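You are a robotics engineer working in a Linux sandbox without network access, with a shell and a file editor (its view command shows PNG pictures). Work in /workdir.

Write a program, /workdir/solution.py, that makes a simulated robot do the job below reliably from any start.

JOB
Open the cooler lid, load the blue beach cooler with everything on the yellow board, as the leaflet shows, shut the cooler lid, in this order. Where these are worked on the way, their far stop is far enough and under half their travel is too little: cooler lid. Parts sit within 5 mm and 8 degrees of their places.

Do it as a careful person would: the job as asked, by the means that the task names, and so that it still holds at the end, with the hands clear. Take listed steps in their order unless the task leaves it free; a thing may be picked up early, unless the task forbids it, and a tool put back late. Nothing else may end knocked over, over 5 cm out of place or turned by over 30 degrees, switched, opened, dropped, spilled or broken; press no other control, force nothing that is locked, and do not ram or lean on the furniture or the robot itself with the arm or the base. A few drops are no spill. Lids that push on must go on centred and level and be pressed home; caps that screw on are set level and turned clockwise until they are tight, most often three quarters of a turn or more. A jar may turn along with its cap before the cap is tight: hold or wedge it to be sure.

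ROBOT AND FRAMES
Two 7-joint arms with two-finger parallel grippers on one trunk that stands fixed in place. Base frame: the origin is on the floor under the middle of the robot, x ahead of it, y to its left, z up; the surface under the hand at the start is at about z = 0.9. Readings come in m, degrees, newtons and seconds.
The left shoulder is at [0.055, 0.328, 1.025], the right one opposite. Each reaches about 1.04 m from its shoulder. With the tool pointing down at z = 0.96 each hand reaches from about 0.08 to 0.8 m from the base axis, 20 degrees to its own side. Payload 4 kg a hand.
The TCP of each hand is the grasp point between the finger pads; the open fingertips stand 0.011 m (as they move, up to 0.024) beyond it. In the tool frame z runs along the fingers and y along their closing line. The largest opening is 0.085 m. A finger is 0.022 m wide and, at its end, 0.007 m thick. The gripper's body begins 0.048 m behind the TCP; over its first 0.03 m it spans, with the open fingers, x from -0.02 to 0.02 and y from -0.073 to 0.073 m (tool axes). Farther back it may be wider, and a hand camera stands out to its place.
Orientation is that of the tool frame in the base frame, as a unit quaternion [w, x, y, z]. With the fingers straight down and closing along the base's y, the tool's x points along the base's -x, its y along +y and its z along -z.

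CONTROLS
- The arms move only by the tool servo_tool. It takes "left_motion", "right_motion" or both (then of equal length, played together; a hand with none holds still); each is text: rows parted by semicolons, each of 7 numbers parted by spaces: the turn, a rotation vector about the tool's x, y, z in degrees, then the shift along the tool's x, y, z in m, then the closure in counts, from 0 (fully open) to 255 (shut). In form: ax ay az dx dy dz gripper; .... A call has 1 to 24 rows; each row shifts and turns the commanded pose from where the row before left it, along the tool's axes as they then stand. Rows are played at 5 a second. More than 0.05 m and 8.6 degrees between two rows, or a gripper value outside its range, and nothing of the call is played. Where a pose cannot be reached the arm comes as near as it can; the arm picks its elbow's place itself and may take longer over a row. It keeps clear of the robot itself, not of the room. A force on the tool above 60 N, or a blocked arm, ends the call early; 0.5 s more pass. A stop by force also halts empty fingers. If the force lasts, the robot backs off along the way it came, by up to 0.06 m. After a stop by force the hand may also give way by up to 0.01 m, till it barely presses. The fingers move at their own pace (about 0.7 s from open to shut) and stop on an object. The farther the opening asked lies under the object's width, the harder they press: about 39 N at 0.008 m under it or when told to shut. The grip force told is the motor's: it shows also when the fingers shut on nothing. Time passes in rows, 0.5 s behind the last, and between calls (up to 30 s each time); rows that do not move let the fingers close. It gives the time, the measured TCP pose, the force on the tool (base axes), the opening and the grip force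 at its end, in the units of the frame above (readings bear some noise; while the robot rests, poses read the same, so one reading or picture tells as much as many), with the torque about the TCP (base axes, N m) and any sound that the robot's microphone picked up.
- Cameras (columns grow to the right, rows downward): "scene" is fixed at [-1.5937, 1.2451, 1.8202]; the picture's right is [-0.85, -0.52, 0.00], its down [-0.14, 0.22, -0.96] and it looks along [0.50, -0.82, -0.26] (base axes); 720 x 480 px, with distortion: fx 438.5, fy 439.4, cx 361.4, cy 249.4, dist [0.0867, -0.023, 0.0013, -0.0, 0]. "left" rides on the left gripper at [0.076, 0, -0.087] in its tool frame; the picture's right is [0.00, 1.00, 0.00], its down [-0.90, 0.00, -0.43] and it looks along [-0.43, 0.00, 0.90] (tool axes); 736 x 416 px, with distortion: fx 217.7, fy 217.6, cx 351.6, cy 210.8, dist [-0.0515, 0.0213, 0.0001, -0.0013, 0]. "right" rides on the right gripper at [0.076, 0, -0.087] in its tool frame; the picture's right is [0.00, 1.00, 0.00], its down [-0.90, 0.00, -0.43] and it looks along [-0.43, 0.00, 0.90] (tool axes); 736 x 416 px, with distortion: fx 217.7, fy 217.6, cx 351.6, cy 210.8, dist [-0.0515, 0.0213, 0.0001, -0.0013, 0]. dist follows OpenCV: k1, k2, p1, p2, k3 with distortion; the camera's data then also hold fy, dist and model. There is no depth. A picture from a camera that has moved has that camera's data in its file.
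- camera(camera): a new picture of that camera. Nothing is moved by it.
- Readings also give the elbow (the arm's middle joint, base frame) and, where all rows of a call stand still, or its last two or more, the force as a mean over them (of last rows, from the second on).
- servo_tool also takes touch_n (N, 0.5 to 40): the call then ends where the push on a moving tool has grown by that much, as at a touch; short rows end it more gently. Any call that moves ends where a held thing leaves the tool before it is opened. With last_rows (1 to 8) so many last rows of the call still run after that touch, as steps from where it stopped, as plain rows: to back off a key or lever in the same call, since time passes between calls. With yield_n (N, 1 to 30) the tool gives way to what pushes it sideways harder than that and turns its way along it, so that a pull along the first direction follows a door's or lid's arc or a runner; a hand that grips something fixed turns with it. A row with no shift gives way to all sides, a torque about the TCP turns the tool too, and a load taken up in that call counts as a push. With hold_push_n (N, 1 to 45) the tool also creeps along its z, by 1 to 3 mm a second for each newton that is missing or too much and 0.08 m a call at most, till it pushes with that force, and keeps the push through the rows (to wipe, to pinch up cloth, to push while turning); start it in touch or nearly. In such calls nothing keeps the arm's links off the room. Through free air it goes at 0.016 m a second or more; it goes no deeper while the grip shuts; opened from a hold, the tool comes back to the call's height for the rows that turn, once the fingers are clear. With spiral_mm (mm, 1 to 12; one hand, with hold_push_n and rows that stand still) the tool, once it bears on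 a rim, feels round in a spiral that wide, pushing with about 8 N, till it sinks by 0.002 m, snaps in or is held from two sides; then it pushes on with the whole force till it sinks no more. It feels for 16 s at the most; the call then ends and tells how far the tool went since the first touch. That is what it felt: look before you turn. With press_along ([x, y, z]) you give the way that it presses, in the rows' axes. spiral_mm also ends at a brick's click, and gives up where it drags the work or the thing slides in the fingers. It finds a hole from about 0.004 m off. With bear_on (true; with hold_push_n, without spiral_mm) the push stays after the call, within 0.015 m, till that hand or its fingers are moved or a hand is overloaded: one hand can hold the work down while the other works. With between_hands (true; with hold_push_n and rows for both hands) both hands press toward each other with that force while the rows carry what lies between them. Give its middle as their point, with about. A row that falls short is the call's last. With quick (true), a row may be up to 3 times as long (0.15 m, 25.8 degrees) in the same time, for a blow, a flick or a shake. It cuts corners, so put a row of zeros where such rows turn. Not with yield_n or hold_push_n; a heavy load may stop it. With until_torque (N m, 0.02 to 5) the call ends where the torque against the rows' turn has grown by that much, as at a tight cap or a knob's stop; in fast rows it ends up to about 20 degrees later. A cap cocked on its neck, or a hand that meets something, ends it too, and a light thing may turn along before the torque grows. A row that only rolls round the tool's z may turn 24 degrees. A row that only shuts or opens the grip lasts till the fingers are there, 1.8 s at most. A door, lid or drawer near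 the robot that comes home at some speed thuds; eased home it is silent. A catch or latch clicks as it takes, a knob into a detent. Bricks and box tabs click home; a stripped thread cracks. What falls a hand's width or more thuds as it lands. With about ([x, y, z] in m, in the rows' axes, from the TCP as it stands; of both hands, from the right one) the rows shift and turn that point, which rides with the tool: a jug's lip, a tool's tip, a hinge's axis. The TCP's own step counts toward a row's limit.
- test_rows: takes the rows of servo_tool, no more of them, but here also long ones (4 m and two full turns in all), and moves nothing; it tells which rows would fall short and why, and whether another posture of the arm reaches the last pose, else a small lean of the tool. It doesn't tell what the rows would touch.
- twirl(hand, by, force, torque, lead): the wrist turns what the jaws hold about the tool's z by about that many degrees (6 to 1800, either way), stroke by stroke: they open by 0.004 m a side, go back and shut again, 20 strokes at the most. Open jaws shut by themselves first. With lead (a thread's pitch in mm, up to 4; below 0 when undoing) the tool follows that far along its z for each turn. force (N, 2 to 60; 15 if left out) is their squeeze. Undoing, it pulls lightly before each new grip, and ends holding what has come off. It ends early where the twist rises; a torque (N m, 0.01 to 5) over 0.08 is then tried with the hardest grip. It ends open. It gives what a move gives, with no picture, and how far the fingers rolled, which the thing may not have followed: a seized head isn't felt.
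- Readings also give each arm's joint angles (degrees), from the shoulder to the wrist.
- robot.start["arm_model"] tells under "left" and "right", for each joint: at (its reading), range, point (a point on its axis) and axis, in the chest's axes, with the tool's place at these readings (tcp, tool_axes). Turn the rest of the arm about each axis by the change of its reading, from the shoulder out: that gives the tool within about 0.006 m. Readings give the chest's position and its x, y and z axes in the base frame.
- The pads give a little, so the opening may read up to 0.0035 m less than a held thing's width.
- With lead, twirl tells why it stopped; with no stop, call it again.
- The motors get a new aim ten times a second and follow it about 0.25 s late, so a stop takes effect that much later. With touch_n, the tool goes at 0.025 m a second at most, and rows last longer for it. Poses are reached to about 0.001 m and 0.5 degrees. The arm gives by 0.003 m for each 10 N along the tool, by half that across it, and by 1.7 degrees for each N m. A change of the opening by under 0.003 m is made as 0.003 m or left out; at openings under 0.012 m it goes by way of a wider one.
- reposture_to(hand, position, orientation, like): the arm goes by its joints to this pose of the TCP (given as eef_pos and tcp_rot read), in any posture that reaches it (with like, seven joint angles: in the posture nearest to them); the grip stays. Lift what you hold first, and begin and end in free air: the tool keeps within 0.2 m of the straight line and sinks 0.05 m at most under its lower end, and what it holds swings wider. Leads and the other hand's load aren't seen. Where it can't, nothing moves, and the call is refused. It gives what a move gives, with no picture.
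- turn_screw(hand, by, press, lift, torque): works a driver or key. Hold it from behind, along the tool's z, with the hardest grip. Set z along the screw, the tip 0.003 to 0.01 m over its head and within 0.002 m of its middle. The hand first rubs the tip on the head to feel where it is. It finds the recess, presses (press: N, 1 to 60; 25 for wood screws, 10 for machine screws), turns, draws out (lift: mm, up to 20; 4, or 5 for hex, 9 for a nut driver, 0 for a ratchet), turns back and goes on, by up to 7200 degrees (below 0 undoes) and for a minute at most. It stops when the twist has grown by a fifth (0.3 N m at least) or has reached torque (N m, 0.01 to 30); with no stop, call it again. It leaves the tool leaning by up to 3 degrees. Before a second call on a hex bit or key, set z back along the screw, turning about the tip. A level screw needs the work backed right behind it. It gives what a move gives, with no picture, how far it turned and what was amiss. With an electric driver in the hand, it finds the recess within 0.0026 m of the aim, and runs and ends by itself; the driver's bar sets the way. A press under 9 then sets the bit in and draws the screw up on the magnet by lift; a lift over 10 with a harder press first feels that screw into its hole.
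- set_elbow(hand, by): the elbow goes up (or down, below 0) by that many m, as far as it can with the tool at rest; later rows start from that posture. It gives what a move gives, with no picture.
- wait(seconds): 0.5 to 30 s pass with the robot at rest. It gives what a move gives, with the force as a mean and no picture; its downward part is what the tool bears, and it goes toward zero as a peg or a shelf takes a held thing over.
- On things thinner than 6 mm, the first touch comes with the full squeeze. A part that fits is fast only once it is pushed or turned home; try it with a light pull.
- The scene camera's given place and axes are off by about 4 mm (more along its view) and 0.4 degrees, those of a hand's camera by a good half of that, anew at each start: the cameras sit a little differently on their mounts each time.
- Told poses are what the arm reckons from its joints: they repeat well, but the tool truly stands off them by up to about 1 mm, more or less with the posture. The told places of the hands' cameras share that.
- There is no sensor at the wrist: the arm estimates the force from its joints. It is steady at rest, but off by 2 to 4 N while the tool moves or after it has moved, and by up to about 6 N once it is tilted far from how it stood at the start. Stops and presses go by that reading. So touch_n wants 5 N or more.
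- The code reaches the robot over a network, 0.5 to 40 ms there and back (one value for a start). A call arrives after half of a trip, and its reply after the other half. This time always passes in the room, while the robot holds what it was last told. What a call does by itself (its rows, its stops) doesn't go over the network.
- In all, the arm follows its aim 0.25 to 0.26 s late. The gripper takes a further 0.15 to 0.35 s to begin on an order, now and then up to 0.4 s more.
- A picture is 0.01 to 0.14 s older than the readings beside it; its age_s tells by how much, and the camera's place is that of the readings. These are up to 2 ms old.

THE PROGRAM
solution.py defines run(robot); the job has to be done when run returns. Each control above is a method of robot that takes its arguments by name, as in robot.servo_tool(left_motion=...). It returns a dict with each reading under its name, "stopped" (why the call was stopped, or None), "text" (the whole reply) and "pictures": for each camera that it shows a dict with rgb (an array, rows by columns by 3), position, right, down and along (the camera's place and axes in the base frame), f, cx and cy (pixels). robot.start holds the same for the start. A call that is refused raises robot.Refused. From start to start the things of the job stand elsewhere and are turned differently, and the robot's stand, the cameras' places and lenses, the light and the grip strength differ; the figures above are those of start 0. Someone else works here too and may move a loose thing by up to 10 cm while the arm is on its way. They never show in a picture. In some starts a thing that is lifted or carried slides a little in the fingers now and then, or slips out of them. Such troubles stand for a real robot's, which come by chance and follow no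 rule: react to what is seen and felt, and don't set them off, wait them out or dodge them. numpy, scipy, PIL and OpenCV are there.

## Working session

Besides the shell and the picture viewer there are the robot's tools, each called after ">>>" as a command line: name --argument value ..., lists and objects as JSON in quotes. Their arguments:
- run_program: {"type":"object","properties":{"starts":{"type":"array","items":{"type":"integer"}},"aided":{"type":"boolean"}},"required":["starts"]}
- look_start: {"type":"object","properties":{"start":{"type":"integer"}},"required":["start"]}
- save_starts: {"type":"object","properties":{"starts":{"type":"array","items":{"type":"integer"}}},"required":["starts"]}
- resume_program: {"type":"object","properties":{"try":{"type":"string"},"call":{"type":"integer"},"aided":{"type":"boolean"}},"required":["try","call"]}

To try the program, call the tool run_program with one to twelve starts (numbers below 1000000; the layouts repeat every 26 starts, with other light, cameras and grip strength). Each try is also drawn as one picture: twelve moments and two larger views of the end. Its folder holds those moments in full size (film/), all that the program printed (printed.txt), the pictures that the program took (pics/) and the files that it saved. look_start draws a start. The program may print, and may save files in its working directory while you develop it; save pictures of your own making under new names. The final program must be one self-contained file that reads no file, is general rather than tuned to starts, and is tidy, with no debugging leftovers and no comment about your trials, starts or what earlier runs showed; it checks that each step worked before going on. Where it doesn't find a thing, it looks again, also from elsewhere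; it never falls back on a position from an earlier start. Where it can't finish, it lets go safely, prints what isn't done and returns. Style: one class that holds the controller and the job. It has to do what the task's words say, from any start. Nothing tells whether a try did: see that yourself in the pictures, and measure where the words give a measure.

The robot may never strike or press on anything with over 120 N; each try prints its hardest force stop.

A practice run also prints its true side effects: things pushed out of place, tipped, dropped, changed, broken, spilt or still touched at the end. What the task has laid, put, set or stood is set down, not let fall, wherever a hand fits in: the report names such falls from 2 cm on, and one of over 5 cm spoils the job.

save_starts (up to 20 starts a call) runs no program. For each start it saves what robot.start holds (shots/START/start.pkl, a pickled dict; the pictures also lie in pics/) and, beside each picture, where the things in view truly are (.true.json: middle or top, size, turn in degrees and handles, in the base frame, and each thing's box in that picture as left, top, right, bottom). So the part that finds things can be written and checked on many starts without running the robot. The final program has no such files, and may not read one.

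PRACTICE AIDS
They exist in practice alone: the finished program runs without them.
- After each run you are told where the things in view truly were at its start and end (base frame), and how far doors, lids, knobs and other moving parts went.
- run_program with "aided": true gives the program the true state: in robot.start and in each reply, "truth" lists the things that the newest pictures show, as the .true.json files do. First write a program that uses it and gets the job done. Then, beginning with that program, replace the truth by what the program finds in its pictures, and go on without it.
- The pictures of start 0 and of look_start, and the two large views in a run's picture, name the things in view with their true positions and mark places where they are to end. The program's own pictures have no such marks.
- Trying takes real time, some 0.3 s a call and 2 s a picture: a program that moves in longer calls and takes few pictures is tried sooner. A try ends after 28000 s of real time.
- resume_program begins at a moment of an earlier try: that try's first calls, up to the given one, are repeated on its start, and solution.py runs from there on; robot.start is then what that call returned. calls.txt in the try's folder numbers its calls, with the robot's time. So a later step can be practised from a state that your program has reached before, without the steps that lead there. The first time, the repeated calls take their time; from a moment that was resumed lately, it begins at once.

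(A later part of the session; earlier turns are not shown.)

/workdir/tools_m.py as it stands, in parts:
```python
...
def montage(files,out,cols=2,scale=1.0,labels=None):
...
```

View /workdir/v/m.png

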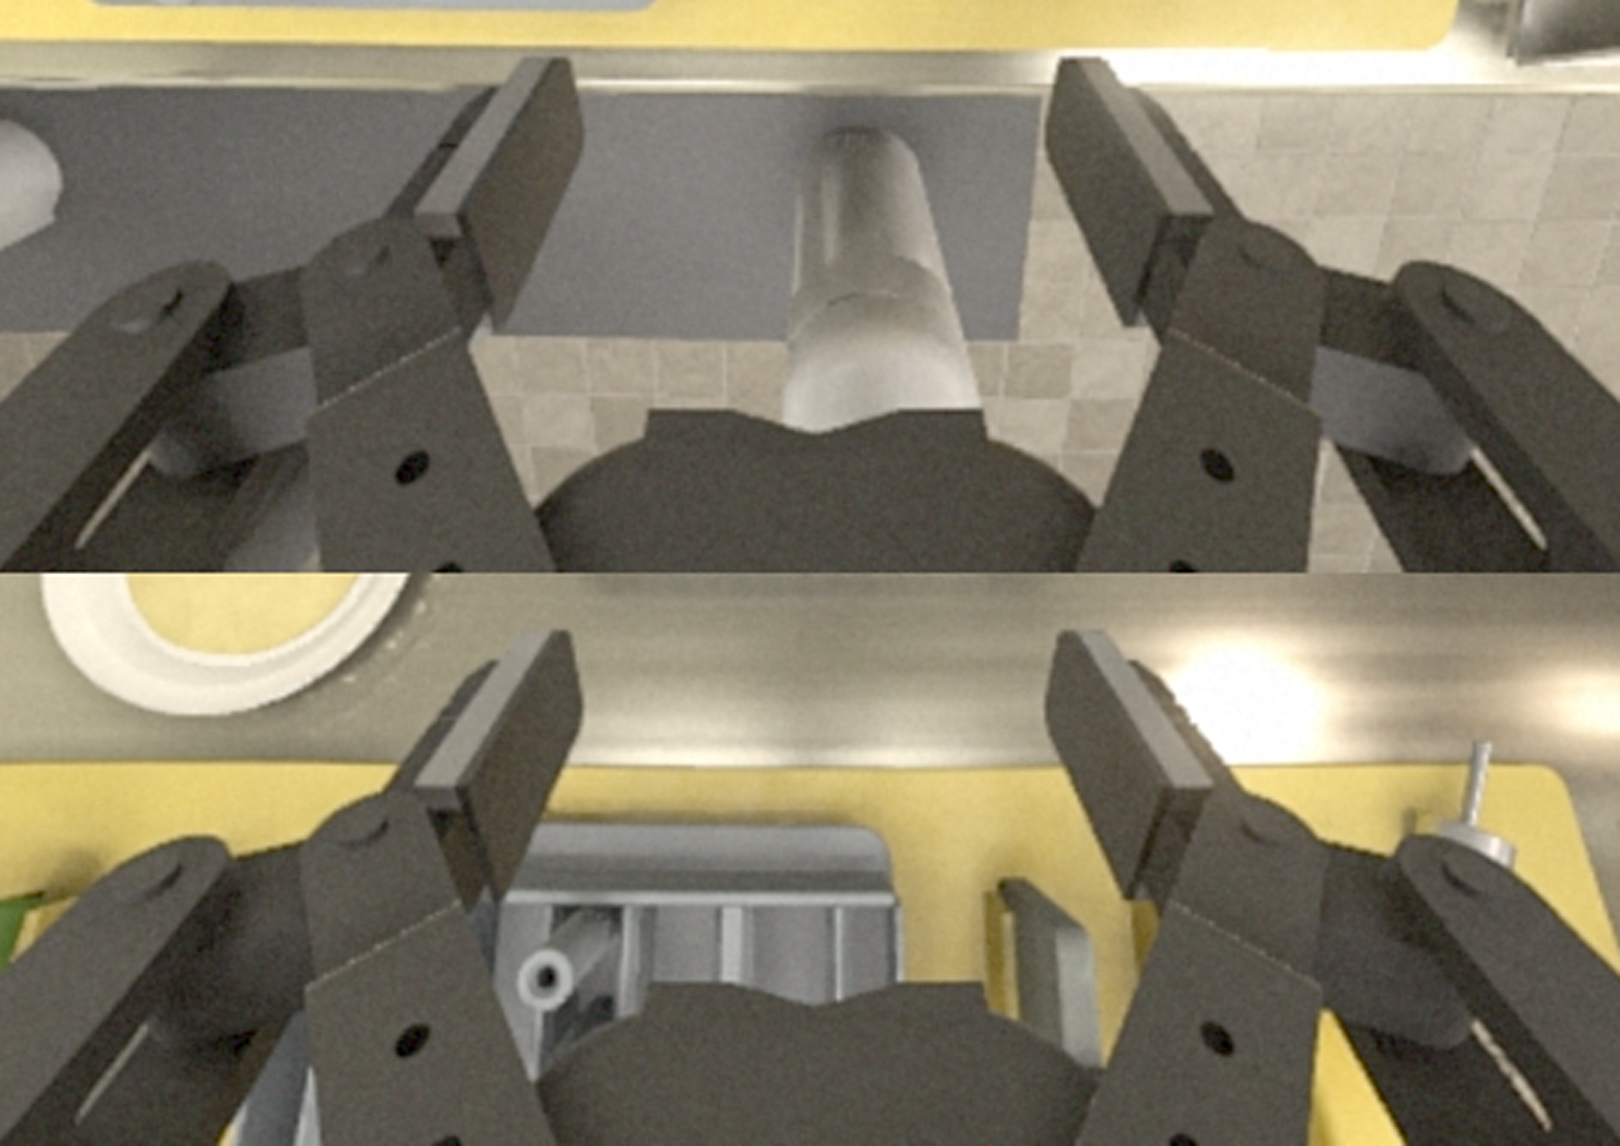

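```bash
cd /workdir; ls; ls runs; cat dev/base.py
```

```text
dev
pics
runs
shots
solution.py
start0
tools_m.py
v
003_start1
004_start1
005_start1
006_start1
007_start1
008_start1
009_start1
import numpy as np, cv2, pickle, time
from scipy.spatial.transform import Rotation as Rot

def quat_R(q):
    return Rot.from_quat([q[1], q[2], q[3], q[0]]).as_matrix()
def R_quat(R):
    x,y,z,w = Rot.from_matrix(R).as_quat(); return [float(w),float(x),float(y),float(z)]
def rot(axis, deg):
    a = {'x':[1,0,0],'y':[0,1,0],'z':[0,0,1]}[axis] if isinstance(axis,str) else axis
    a = np.array(a,float); a/=np.linalg.norm(a)
    return Rot.from_rotvec(a*np.radians(deg)).as_matrix()
DOWN = np.diag([-1.,1.,-1.])

class Bot:
    def __init__(s, robot):
        s.robot=robot; s.r=robot.start; s.grip={'left':0,'right':0}; s.n=0
    def pose(s,h):
        return np.array(s.r[h+'_eef_pos'],float), quat_R(s.r[h+'_tcp_rot'])
    def rows(s,h,p1,R1,g,step=0.04,ang=7.5,start=None):
        p0,R0=start or s.pose(h)
        rv=Rot.from_matrix(R0.T@R1).as_rotvec()
        n=int(max(1,np.ceil(np.linalg.norm(p1-p0)/step),np.ceil(np.degrees(np.linalg.norm(rv))/ang)))
        out=[];R=R0
        for i in range(n):
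            d=R.T@(p1-p0)/n
            out.append([*np.degrees(rv/n),*d,g])
            R=R@Rot.from_rotvec(rv/n).as_matrix()
        return out
    def text(s,rows):
        return '; '.join(' '.join(f'{v:.5f}' for v in r[:6])+f' {int(r[6])}' for r in rows)
    def play(s,h,rows,**kw):
        for i in range(0,len(rows),24):
            s.r=s.robot.servo_tool(**{h+'_motion':s.text(rows[i:i+24])},**kw)
            if s.r['stopped']: print('stopped',s.r['stopped']); break
        return s.r
    def move(s,h,p,R=None,g=None,step=0.04,ang=7.5,**kw):
        if g is not None: s.grip[h]=g
        if R is None: R=s.pose(h)[1]
        p=np.array(p,float)
        s.play(h,s.rows(h,p,R,s.grip[h],step,ang),**kw)
        q,Q=s.pose(h)
        print(h,'to',p.round(4),'err',((q-p)*1000).round(1),'ang',np.degrees(Rot.from_matrix(Q@R.T).as_rotvec()).round(2),'F',s.r[h+'_force'],'w',s.r[h+'_gripper_width'],'J',s.r[h+'_joint angles'],'t',s.r['time_s'])
        return s.r
    def setgrip(s,h,g):
        s.grip[h]=g
        return s.play(h,[[0,0,0,0,0,0,g]])
    def pic(s,c):
        r=s.robot.camera(camera=c)
        return r['pictures'][c]

class Arm:
    def __init__(s, m, chest):
        s.q0=np.array(m['at'],float); s.lim=np.array(m['range'],float)
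        s.pt=np.array(m['point'],float)+chest; s.ax=np.array(m['axis'],float)
        s.ax/=np.linalg.norm(s.ax,axis=1)[:,None]
        s.tcp=np.array(m['tcp'],float)+chest
        s.R0=Rot.from_matrix(np.array(m['tool_axes'],float).T).as_matrix()
    def fk(s,q):
        Rs=Rot.from_rotvec(s.ax*np.radians(np.asarray(q)-s.q0)[:,None]).as_matrix()
        R=np.eye(3);t=np.zeros(3);P=np.zeros((7,3));A=np.zeros((7,3))
        for i in range(7):
            P[i]=R@s.pt[i]+t;A[i]=R@s.ax[i]
            t=t+R@(s.pt[i]-Rs[i]@s.pt[i]);R=R@Rs[i]
        return R@s.tcp+t,R@s.R0,P,A
    def ik(s,p,R,q,margin=3,it=60):
        q=np.array(q,float)
        lo,hi=s.lim[:,0]+margin,s.lim[:,1]-margin
        for _ in range(it):
            p1,R1,P,A=s.fk(q)
            e=np.r_[p-p1,0.3*Rot.from_matrix(R@R1.T).as_rotvec()]
            if np.linalg.norm(e)<2e-4: return q,0.
            J=np.vstack([np.cross(A,p1-P).T,0.3*A.T])
            dq=J.T@np.linalg.solve(J@J.T+1e-4*np.eye(6),e)
            blocked=((q<=lo)&(dq<0))|((q>=hi)&(dq>0))
            if blocked.any():
                J[:,blocked]=0
                dq=J.T@np.linalg.solve(J@J.T+1e-4*np.eye(6),e)
            dq=np.degrees(dq);dq*=min(1,20/np.abs(dq).max())
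            q=np.clip(q+dq,lo,hi)
        return q,np.linalg.norm(e)

def repost(b,h,p,R,like=None):
    kw={} if like is None else {'like':[float(v) for v in like]}
    b.r=b.robot.reposture_to(hand=h,position=[float(v) for v in p],orientation=R_quat(R),**kw)
    q,Q=b.pose(h)
    print(h,'repost',np.round(p,3),'err',((q-p)*1000).round(1),'J',b.r[h+'_joint angles'],'t',b.r['time_s'],b.r['stopped'])
def truth(r,name):
    return [t for t in r['truth'] if t['name']==name] if isinstance(r['truth'],list) else [t for t in r['truth']['things'] if t['name']==name]
FWD=np.diag([1.,-1.,-1.])
CAM=np.array([0.076,0,-0.087])
def ori(yaw=0,pitch=0,roll=0,spin=0):
    return rot('z',yaw)@rot('x',roll)@rot('y',-pitch)@FWD@rot('z',spin)
def view(b,h,target,dist,R,tilt=12):
    d=R@np.array([-np.sin(np.radians(tilt)),0,np.cos(np.radians(tilt))])
    b.move(h,np.array(target)-dist*d-R@CAM,R)
    return b.pic(h)
def flip(b,h):
    p,R=b.pose(h)
    b.play(h,[[0,0,22.5,0,0,0,0]]*8)
def path(b,h,poses,g=None,step=0.04,ang=7.5,**kw):
    if g is not None: b.grip[h]=g
    rows=[];cur=b.pose(h)
    for p,R in poses:
        rows+=b.rows(h,np.array(p,float),R,b.grip[h],step,ang,start=cur);cur=(np.array(p,float),R)
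    b.play(h,rows,**kw)
    q,Q=b.pose(h);p,R=cur
    print(h,'path',p.round(4),'err',((q-p)*1000).round(1),'ang',np.degrees(Rot.from_matrix(Q@R.T).as_rotvec()).round(2),'F',b.r[h+'_force'],'T',b.r[h+'_wrist_torque'],'w',b.r[h+'_gripper_width'],b.r[h+'_finger_force'],'J',b.r[h+'_joint angles'],'t',b.r['time_s'],[l for l in b.r['text'].split('\n') if 'sound' in l or 'reach' in l or 'heard' in l])
def pic2(b,h):
    b.r=b.robot.wait(seconds=0.5)
    r=b.robot.camera(camera=h);b.tr=r
    return r['pictures'][h]
def cnt(w): return int(np.clip(round(255*(1-w/0.0852)),0,255))
def tip(w): return 0.011+0.93*(np.sqrt(0.05715**2-(0.0376-(0.0852-w)/2)**2)-0.043)
def open_lid(b,c):
    h='right'
    P=np.array([c[0]+0.107,c[1],1.066])
    def at(a,bias=1):
        R=ori(0,np.interp(a,[0,45,85,108],[52,66,66,56]))
        u=0.2245-bias*np.interp(a,[45,80],[0,0.0015])
        return P+rot('y',a)@np.array([-u,0,0.013])-0.0076*R[:,2],R
    p,R=at(0)
    path(b,h,[(p-0.04*R[:,2],R)])
    path(b,h,[(p,R)],step=0.01)
    b.setgrip(h,22)
    path(b,h,[at(a) for a in np.linspace(3,106,35)])
    b.setgrip(h,0)
    p,R=b.pose(h)
    path(b,h,[(p+[-0.06,0,0.02],R),(p+[-0.2,0,-0.02],ori(0,45))])
def show(b,names,cam='right'):
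    pic2(b,cam)
    for t in b.tr['truth'] if isinstance(b.tr['truth'],list) else b.tr['truth']['things']:
        if any(n in t['name'] for n in names): print('    T',t['name'],t['centre'],t.get('yaw'),t.get('tilt'),t.get('foot_top_z'))
```

```bash
cd /workdir; cat dev/e1.py; cat dev/vis.py | head -80; cat tools_m.py
```

```text
def run(robot):
    b=Bot(robot)
    h='right'
    c=np.array(truth(robot.start,'cooler lid')[0]['centre'])+[0.002,0,0]
    T={}
    for t in truth(robot.start,'warming stone'): T['stone'+('L' if t['centre'][1]>truth(robot.start,'cooler insert')[0]['centre'][1] else 'R')]=t
    for n in ('yellow','blue','red','green'): T[n]=truth(robot.start,n+' tortilla pack')[0]
    I=truth(robot.start,'cooler insert')[0]
    b.move(h,[0.36,-0.335,1.16],DOWN)
    flip(b,h)
    open_lid(b,c)
    view(b,h,[c[0],c[1],1.0],0.3,ori(0,35)); show(b,['beach'])
    c=np.array(truth(b.tr,'beach cooler')[0]['centre'])
    yaw=(I['yaw']+90+90)%180-90
    R=ori(yaw,22)
    g=np.array([*I['centre'][:2],0.912+0.122-0.022])-(tip(0.01)-0.004)*R[:,2]
    path(b,h,[(np.array([c[0]-0.2,c[1],1.17]),ori(0,25)),(g+[0,0,0.08],R)],g=cnt(0.04))
    path(b,h,[(g,R)],step=0.02)
    b.setgrip(h,255)
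    path(b,h,[(g+[0,0,0.18],R)],step=0.02); show(b,['insert'])
    off=rot('z',-yaw)@(g-[*I['centre'][:2],0.912])
    R=ori(0,22);top=np.array([c[0],c[1],1.085])+off
    path(b,h,[(top,R)],step=0.03); show(b,['insert','beach'])
    path(b,h,[(top-[0,0,0.04],R)],touch_n=6); show(b,['insert','beach'])
    path(b,h,[(top-[0,0,0.175],R)],touch_n=8); show(b,['insert','beach','tortilla'])
    b.setgrip(h,cnt(0.04))
    p,R=b.pose(h)
    path(b,h,[(p+[0,0,0.07],R),(p+[-0.06,0,0.1],R)],g=cnt(0.04)); show(b,['insert','beach'])
    I=truth(b.tr,'cooler insert')[0];ic=np.array([*I['centre'][:2],I['foot_top_z'][0]])
    for n,sg in(('stoneL',1),('stoneR',-1)):
        s=np.array([*T[n]['centre'][:2],0.912]);R=ori(sg*90+T[n]['yaw']+90,30)
        g=s+[0,0,0.092]-(tip(0.03)-0.008)*R[:,2]
        path(b,h,[(np.array([c[0]-0.2,c[1],1.15]),ori(0,20)),(g+[0,0,0.08],R)],g=cnt(0.06))
        path(b,h,[(g,R)],step=0.02)
        b.setgrip(h,255)
        path(b,h,[(g+[0,0,0.175],R)],step=0.02); show(b,['stone'])
        R=ori(sg*90,30);seat=ic+[0,sg*0.1095,0.004]+g-s
        path(b,h,[(seat+[0,-sg*0.03,0.16],R),(seat+[0,-sg*0.005,0.1],R),(seat+[0,0,0.065],R)],step=0.03); show(b,['stone'])
        path(b,h,[(seat-[0,0,0.006],R)],touch_n=6); show(b,['stone'])
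        b.setgrip(h,cnt(0.05))
        p,R=b.pose(h)
        path(b,h,[(p+[0,-sg*0.02,0.07],R),(p+[-0.06,-sg*0.05,0.11],R)]); show(b,['stone','beach'])
    for n,y in(('yellow',0.0785),('blue',0.0355),('green',-0.0785),('red',-0.0355)):
        s=np.array([*T[n]['centre'][:2],0.912]);R=ori(T[n]['yaw']+90,20)
        g=s+[0,0,0.0485]-(0.0575-0.02+tip(0.026))*R[:,2]
        path(b,h,[(np.array([c[0]-0.2,c[1],1.15]),ori(0,20)),(g+[0,0,0.08],R)],g=cnt(0.055))
        path(b,h,[(g,R)],step=0.02)
        b.setgrip(h,255)
        path(b,h,[(g+[0,0,0.175],R)],step=0.02); show(b,[n])
        R=ori(0,20);seat=ic+[0,y,0.004]+g-s
        path(b,h,[(seat+[0,0,0.16],R),(seat+[0,0,0.065],R)],step=0.03); show(b,[n])
        path(b,h,[(seat-[0,0,0.006],R)],touch_n=6); show(b,[n])
        b.setgrip(h,cnt(0.031))
        p,R=b.pose(h)
        path(b,h,[(p+[0,0,0.07],R),(p+[-0.06,0,0.1],R)]); show(b,[n,'beach'])
    view(b,h,[c[0],c[1],1.0],0.22,ori(0,20)); show(b,['beach','pack','stone','insert'])
import json,cv2,numpy as np,glob
from scipy.spatial.transform import Rotation as Rot
from scipy.optimize import least_squares
np.set_printoptions(precision=4,suppress=True,linewidth=160)
def load(f):
    d=json.load(open(f[:-4]+'.json')); d['rgb']=cv2.imread(f)[:,:,::-1].copy()
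    for k in('position','right','down','along','dist'): d[k]=np.array(d[k],float)
    return d
class Cam:
    def __init__(s,p):
        s.rgb=p['rgb'];s.t=np.array(p['position'],float)
        s.R=Rot.from_matrix(np.array([p['right'],p['down'],p['along']]).T).as_matrix()
        s.K=np.array([[p['f'],0,p['cx']],[0,p['fy'],p['cy']],[0,0,1.]]);s.d=np.array(p['dist'],float)
    def proj(s,X):
        Y=(np.asarray(X,float)-s.t)@s.R
        x=Y[...,0]/Y[...,2];y=Y[...,1]/Y[...,2];r=x*x+y*y;k1,k2,p1,p2,k3=s.d
        f=1+r*(k1+r*(k2+r*k3))
        return np.stack([s.K[0,0]*(x*f+2*p1*x*y+p2*(r+2*x*x))+s.K[0,2],s.K[1,1]*(y*f+p1*(r+2*y*y)+2*p2*x*y)+s.K[1,2]],-1)
    def ray(s,uv):
        n=cv2.undistortPointsIter(np.array(uv,float).reshape(-1,1,2),s.K,s.d,None,None,(3,30,1e-9)).reshape(-1,2)
        d=np.c_[n,np.ones(len(n))]@s.R.T
        return d/np.linalg.norm(d,axis=1)[:,None]
    def onz(s,uv,z):
        d=s.ray(uv);return s.t+d*((z-s.t[2])/d[:,2])[:,None]
def tri(obs):
    A=np.zeros((3,3));b=np.zeros(3)
    for c,uv in obs:
        d=c.ray(uv)[0];M=np.eye(3)-np.outer(d,d);A+=M;b+=M@c.t
    X=np.linalg.solve(A,b)
    return X,np.array([np.linalg.norm(c.proj(X)-uv) for c,uv in obs])
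def ortho(c,o,u,v,ru,rv,res=0.0004):
    U,V=np.meshgrid(np.arange(ru[0],ru[1],res),np.arange(rv[0],rv[1],res))
    P=np.array(o)+U[...,None]*np.array(u)+V[...,None]*np.array(v)
    uv=c.proj(P).astype(np.float32)
    return cv2.remap(c.rgb,uv[...,0],uv[...,1],cv2.INTER_CUBIC)
def grid(im,ru,rv,res=0.0004,step=0.01):
    im=im.copy()
    for a in np.arange(np.ceil(ru[0]/step)*step,ru[1],step):
        x=int(round((a-ru[0])/res));cv2.line(im,(x,0),(x,8),(255,0,0),1)
        if round(a/step)%2==0: cv2.putText(im,f'{a*1000:.0f}',(x-10,20),0,0.35,(255,0,0),1)
        for b in np.arange(np.ceil(rv[0]/step)*step,rv[1],step):
            y=int(round((b-rv[0])/res)); im[max(y-1,0):y+1,max(x-1,0):x+1]=(255,0,0)
    for a in np.arange(np.ceil(rv[0]/step)*step,rv[1],step):
        y=int(round((a-rv[0])/res));cv2.line(im,(0,y),(8,y),(255,0,0),1)
        if round(a/step)%2==0: cv2.putText(im,f'{a*1000:.0f}',(10,y+4),0,0.35,(255,0,0),1)
    return im
def save(f,im): cv2.imwrite(f,np.ascontiguousarray(im[:,:,::-1]))
import copy
def shifted(c,m):
    d=copy.copy(c); d.t=c.t+c.R@m[:3]; d.R=c.R@Rot.from_rotvec(m[3:]).as_matrix(); return d
def sift_ba(cams,verbose=True):
    S=cv2.SIFT_create(contrastThreshold=0.02,enable_precise_upscale=True)
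    F=[]
    for c in cams:
        m=np.full(c.rgb.shape[:2],255,np.uint8);m[235:]=0
        k,d=S.detectAndCompute(cv2.cvtColor(c.rgb,cv2.COLOR_RGB2GRAY),m);F.append((np.array([p.pt for p in k]),d))
    bf=cv2.BFMatcher();pairs=[]
    for i in range(len(cams)):
        for j in range(i):
            if np.linalg.norm(cams[i].t-cams[j].t)<0.03: continue
            ms=[a for a,b in bf.knnMatch(F[i][1],F[j][1],k=2) if a.distance<0.7*b.distance]
            if not ms: continue
            a=cams[i].ray(F[i][0][[m.queryIdx for m in ms]])@cams[i].R;b=cams[j].ray(F[j][0][[m.trainIdx for m in ms]])@cams[j].R
            pairs.append((i,j,a,b))
    def res(m):
        cs=[shifted(c,m) for c in cams];out=[]
        for i,j,a,b in pairs:
            A=a@cs[i].R.T;B=b@cs[j].R.T;t=cs[i].t-cs[j].t
            e=np.cross(A,B)@t
            out.append(218*e/np.sqrt((np.cross(t,A)**2).sum(1)+(np.cross(t,B)**2).sum(1)))
        return np.r_[np.concatenate(out),m[:3]/0.003*0.3,m[3:]/0.005*0.3]
    m=np.zeros(6)
    for sc in(2,1,0.4): m=least_squares(res,m,loss='cauchy',f_scale=sc,x_scale=0.003).x
    r=res(m);r0=res(m*0)
    if verbose: print('mount mm',m[:3]*1000,'deg',np.degrees(m[3:]),'n',len(r),(abs(r)<1).sum(),'med',np.median(abs(r[abs(r)<5])),np.median(abs(r0[abs(r)<5])))
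    return m
import sys,cv2,numpy as np
def montage(files,out,cols=2,scale=1.0,labels=None):
    ims=[cv2.imread(f) if isinstance(f,str) else f for f in files]
    h=max(i.shape[0] for i in ims);w=max(i.shape[1] for i in ims)
    rows=(len(ims)+cols-1)//cols
    M=np.zeros((rows*h,cols*w,3),np.uint8)
    for k,i in enumerate(ims):
        i=i.copy()
        if labels: cv2.putText(i,str(labels[k]),(5,20),0,0.7,(0,0,255),2)
        M[k//cols*h:k//cols*h+i.shape[0],k%cols*w:k%cols*w+i.shape[1]]=i
    if scale!=1: M=cv2.resize(M,None,fx=scale,fy=scale,interpolation=cv2.INTER_AREA if scale<1 else cv2.INTER_CUBIC)
    cv2.imwrite(out,M)
```

View /workdir/start0/pics/000_right.png

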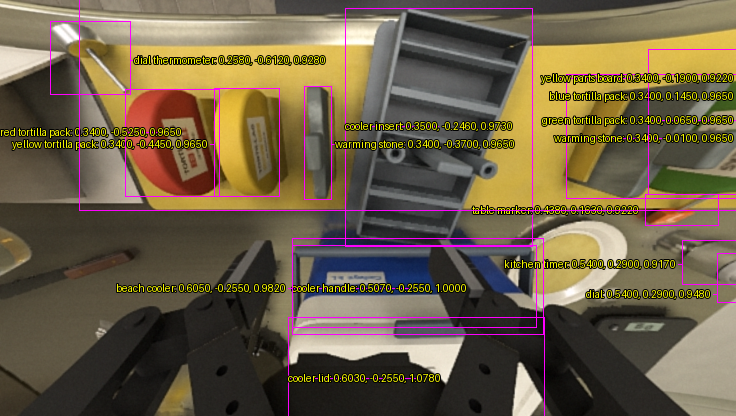

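View /workdir/runs/009_start1/film.png

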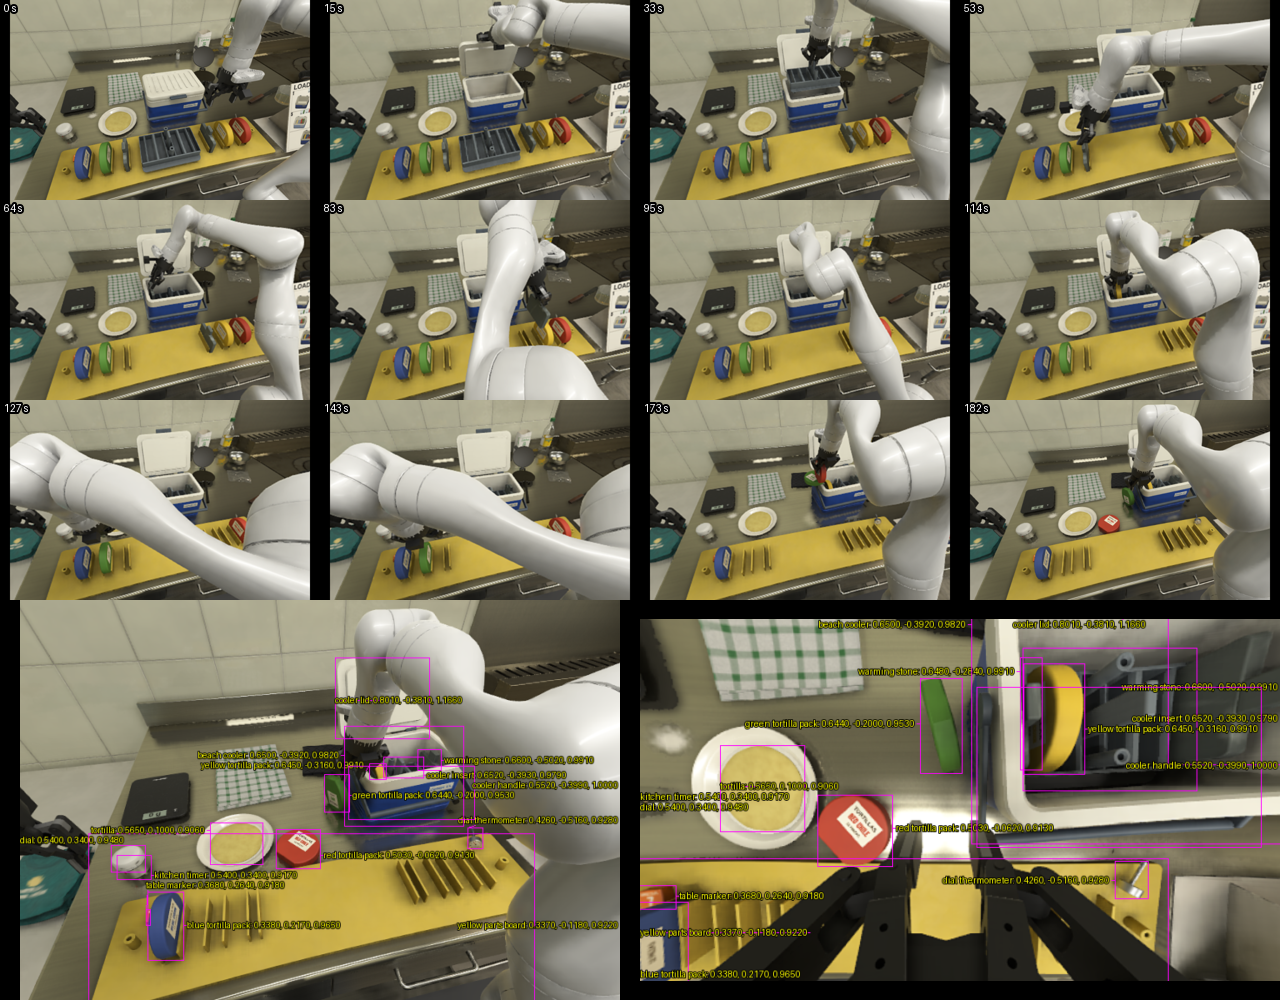

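```bash
cd /workdir; ls runs/009_start1/pics | grep png | tr '\n' ' '; echo; cat shots/1/pics/000_right.true.json | head -c 5000
```

```text
000_left.png 000_right.png 000_scene.png 014_right.png 016_right.png 023_right.png 027_right.png 030_right.png 034_right.png 038_right.png 046_right.png 050_right.png 053_right.png 058_right.png 067_right.png 071_right.png 074_right.png 079_right.png 087_right.png 091_right.png 094_right.png 099_right.png 106_right.png 109_right.png 113_right.png 117_right.png 124_right.png 128_right.png 131_right.png 135_right.png 142_right.png 146_right.png 149_right.png 153_right.png 155_right.png 157_right.png 
{"time_s": 0.0, "things": [{"name": "cooler lid", "centre": [0.603, -0.205, 1.078], "handles": [[0.489, -0.205, 1.079]], "moves": "turns", "axis": [0.0, 1.0, 0.0], "pivot": [0.712, -0.205, 1.066], "now": -0.0, "shut_open": [0.0, 108.0], "box": [336, 322, 643, 455]}, {"name": "cooler insert", "centre": [0.337, -0.118, 0.973], "size": [0.245, 0.165, 0.122], "yaw": -90.0, "tilt": 0, "foot_top_z": [0.912, 1.034], "box": [418, 55, 705, 207]}, {"name": "warming stone", "centre": [0.337, 0.062, 0.965], "size": [0.014, 0.114, 0.106], "yaw": -90.0, "tilt": 0, "foot_top_z": [0.912, 1.018], "box": [628, 51, 940, 200]}, {"name": "warming stone", "centre": [0.336, -0.298, 0.965], "size": [0.014, 0.114, 0.106], "yaw": -90.0, "tilt": 0, "foot_top_z": [0.912, 1.018], "box": [373, 84, 402, 198]}, {"name": "yellow tortilla pack", "centre": [0.336, -0.373, 0.965], "size": [0.026, 0.115, 0.106], "yaw": -90.0, "tilt": 0, "foot_top_z": [0.912, 1.018], "box": [294, 84, 332, 194]}, {"name": "blue tortilla pack", "centre": [0.338, 0.217, 0.965], "size": [0.026, 0.115, 0.106], "yaw": -90.0, "tilt": 0, "foot_top_z": [0.912, 1.018], "box": [873, -22, 1467, 194]}, {"name":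 "red tortilla pack", "centre": [0.336, -0.453, 0.965], "size": [0.026, 0.115, 0.106], "yaw": -90.0, "tilt": 0, "foot_top_z": [0.912, 1.018], "box": [203, 84, 272, 194]}, {"name": "green tortilla pack", "centre": [0.338, 0.137, 0.965], "size": [0.026, 0.115, 0.106], "yaw": -90.0, "tilt": 0, "foot_top_z": [0.912, 1.018], "box": [729, 3, 1279, 196]}, {"name": "dial thermometer", "centre": [0.426, -0.515, 0.928], "size": [0.032, 0.032, 0.058], "yaw": -116.0, "tilt": 90, "foot_top_z": [0.912, 0.944], "box": [217, 183, 243, 221]}, {"name": "table marker", "centre": [0.368, 0.264, 0.918], "size": [0.03, 0.012, 0.072], "yaw": 95.0, "tilt": 90, "foot_top_z": [0.912, 0.924]}, {"name": "cooler handle", "centre": [0.507, -0.205, 1.0], "handles": [[0.47, -0.205, 0.985]], "moves": "turns", "axis": [0.0, -1.0, 0.0], "pivot": [0.605, -0.205, 1.04], "now": 112.0, "shut_open": [112.0, 0.0], "box": [331, 247, 574, 365]}, {"name": "dial", "centre": [0.54, 0.34, 0.948], "moves": "turns", "axis": [0.0, 0.0, -1.0], "pivot": [0.54, 0.34, 0.939], "now": 0.0, "shut_open": [0.0, 355.0], "box": [762, 257, 916, 312]}, {"name": "kitchen timer", "centre": [0.54, 0.34, 0.917], "size": [0.062, 0.062, 0.034], "yaw": -100.0, "tilt": 0, "foot_top_z": [0.9, 0.934], "box": [717, 244, 843, 293]}, {"name": "beach cooler", "centre": [0.605, -0.205, 0.982], "size": [0.288, 0.208, 0.165], "yaw": -90.0, "tilt": 0, "foot_top_z": [0.9, 1.065], "box": [337, 241, 601, 340]}, {"name": "yellow parts board", "centre": [0.337, -0.118, 0.922], "size": [0.92, 0.21, 0.044], "yaw": -90.0, "tilt": 0, "foot_top_z": [0.9, 0.944], "box": [142, -133, 1521, 211]}, {"name": "press lever", "centre": [0.659, -0.459, 0.939], "handles": [[0.608, -0.441, 0.929]], "moves": "turns", "axis": [-0.34, -0.94, 0.0], "pivot": [0.744, -0.49, 0.951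], "now": 183.0, "shut_open": [0.0, 183.0], "box": [270, 277, 303, 359]}]}
```

```bash
cd /workdir; python -c "
from tools_m import *
n=['016','023','027','030','034','038']
montage([f'runs/009_start1/pics/{i}_right.png' for i in n],'v/a.png',2,1,n)
n=['046','050','053','058','087','091']
montage([f'runs/009_start1/pics/{i}_right.png' for i in n],'v/b.png',2,1,n)
"; grep -n -E "stopped|T beach|out of reach" runs/009_start1/printed.txt | cut -c1-220 | head -30
```

```text
7:    T beach cooler [0.606, -0.206, 0.982] -90.0 0 [0.9, 1.065]
14:    T beach cooler [0.606, -0.206, 0.982] -90.0 0 [0.9, 1.065]
17:    T beach cooler [0.606, -0.206, 0.982] -90.0 0 [0.9, 1.065]
18:stopped stopped in row 4 (right hand): the force on the tool changed by as much as was asked; the commanded pose now lies on the row's line, as far along as the tool got
25:    T beach cooler [0.606, -0.206, 0.982] -90.0 0 [0.9, 1.065]
28:    T beach cooler [0.606, -0.206, 0.982] -90.0 0 [0.9, 1.065]
37:stopped stopped in row 2 (right hand): the force on the tool changed by as much as was asked; the commanded pose now lies on the row's line, as far along as the tool got
44:    T beach cooler [0.606, -0.206, 0.982] -90.0 0 [0.9, 1.065]
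53:stopped stopped in row 2 (right hand): the force on the tool changed by as much as was asked; the commanded pose now lies on the row's line, as far along as the tool got
60:    T beach cooler [0.606, -0.206, 0.982] -90.0 0 [0.9, 1.065]
68:stopped stopped in row 2 (right hand): the force on the tool changed by as much as was asked; the commanded pose now lies on the row's line, as far along as the tool got
73:    T beach cooler [0.606, -0.206, 0.982] -90.0 0 [0.9, 1.065]
75:right path [0.3171 0.217  1.0979] err [  21.7 -105.3   13.8] ang [ 0.04  0.08 -0.23] F [1.3, -0.2, 1.2] T [0.09, 0.28, 0.02] w 0.0557 0.0 J [-92.2, -25.6, -142.5, 68.8, 0.9, 78.6, -54.9] t 123.4 ['right hand out of re
76:right path [0.3171 0.217  1.0179] err [  21.7 -105.8   94.1] ang [ 0.13  0.08 -0.09] F [1.6, 0.0, 1.0] T [0.03, 0.31, 0.0] w 0.0557 0.2 J [-92.2, -25.5, -142.5, 68.9, 0.8, 78.5, -54.9] t 124.1 ['right hand out of reac
77:right path [0.3171 0.217  1.1929] err [  21.9 -105.9  -80.9] ang [ 0.13  0.08 -0.09] F [1.6, 0.0, 1.0] T [0.03, 0.31, 0.0] w 0.0 23.6 J [-92.2, -25.5, -142.5, 68.9, 0.8, 78.5, -54.9] t 126.3 ['right hand out of reach,
85:    T beach cooler [0.606, -0.206, 0.982] -90.0 0 [0.9, 1.065]
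86:right path [0.3171 0.137  1.0979] err [  8.3 -33.    5. ] ang [-0.05  0.19 -0.36] F [2.6, -2.1, 0.1] T [0.39, 0.44, 0.19] w 0.0549 0.1 J [-93.5, -23.1, -148.5, 72.8, 5.2, 76.8, -59.3] t 143.4 ['right hand out of reach
88:right path [0.3171 0.137  1.1929] err [   0.5   -0.5 -135.6] ang [-0.04 -0.15  0.23] F [0.3, -0.4, -1.8] T [0.17, 0.21, 0.04] w 0.026 29.4 J [-92.7, -27.7, -150.0, 74.3, 4.4, 71.4, -62.2] t 147.1 ['right hand out of r
92:stopped stopped in row 1 (right hand): the force on the tool changed by as much as was asked; the commanded pose now lies on the row's line, as far along as the tool got
97:    T beach cooler [0.65, -0.392, 0.982] -86.0 0 [0.9, 1.065]
102:stopped stopped in row 16 (right hand): the force on the tool passed its limit at 60 N (the readings are from after the stop); the commanded pose is now the measured one
105:stopped stopped in row 1 (right hand): the force on the tool changed by as much as was asked; the commanded pose now lies on the row's line, as far along as the tool got
110:    T beach cooler [0.65, -0.392, 0.982] -86.0 0 [0.9, 1.065]
119:    T beach cooler [0.65, -0.392, 0.982] -86.0 0 [0.9, 1.065]
```

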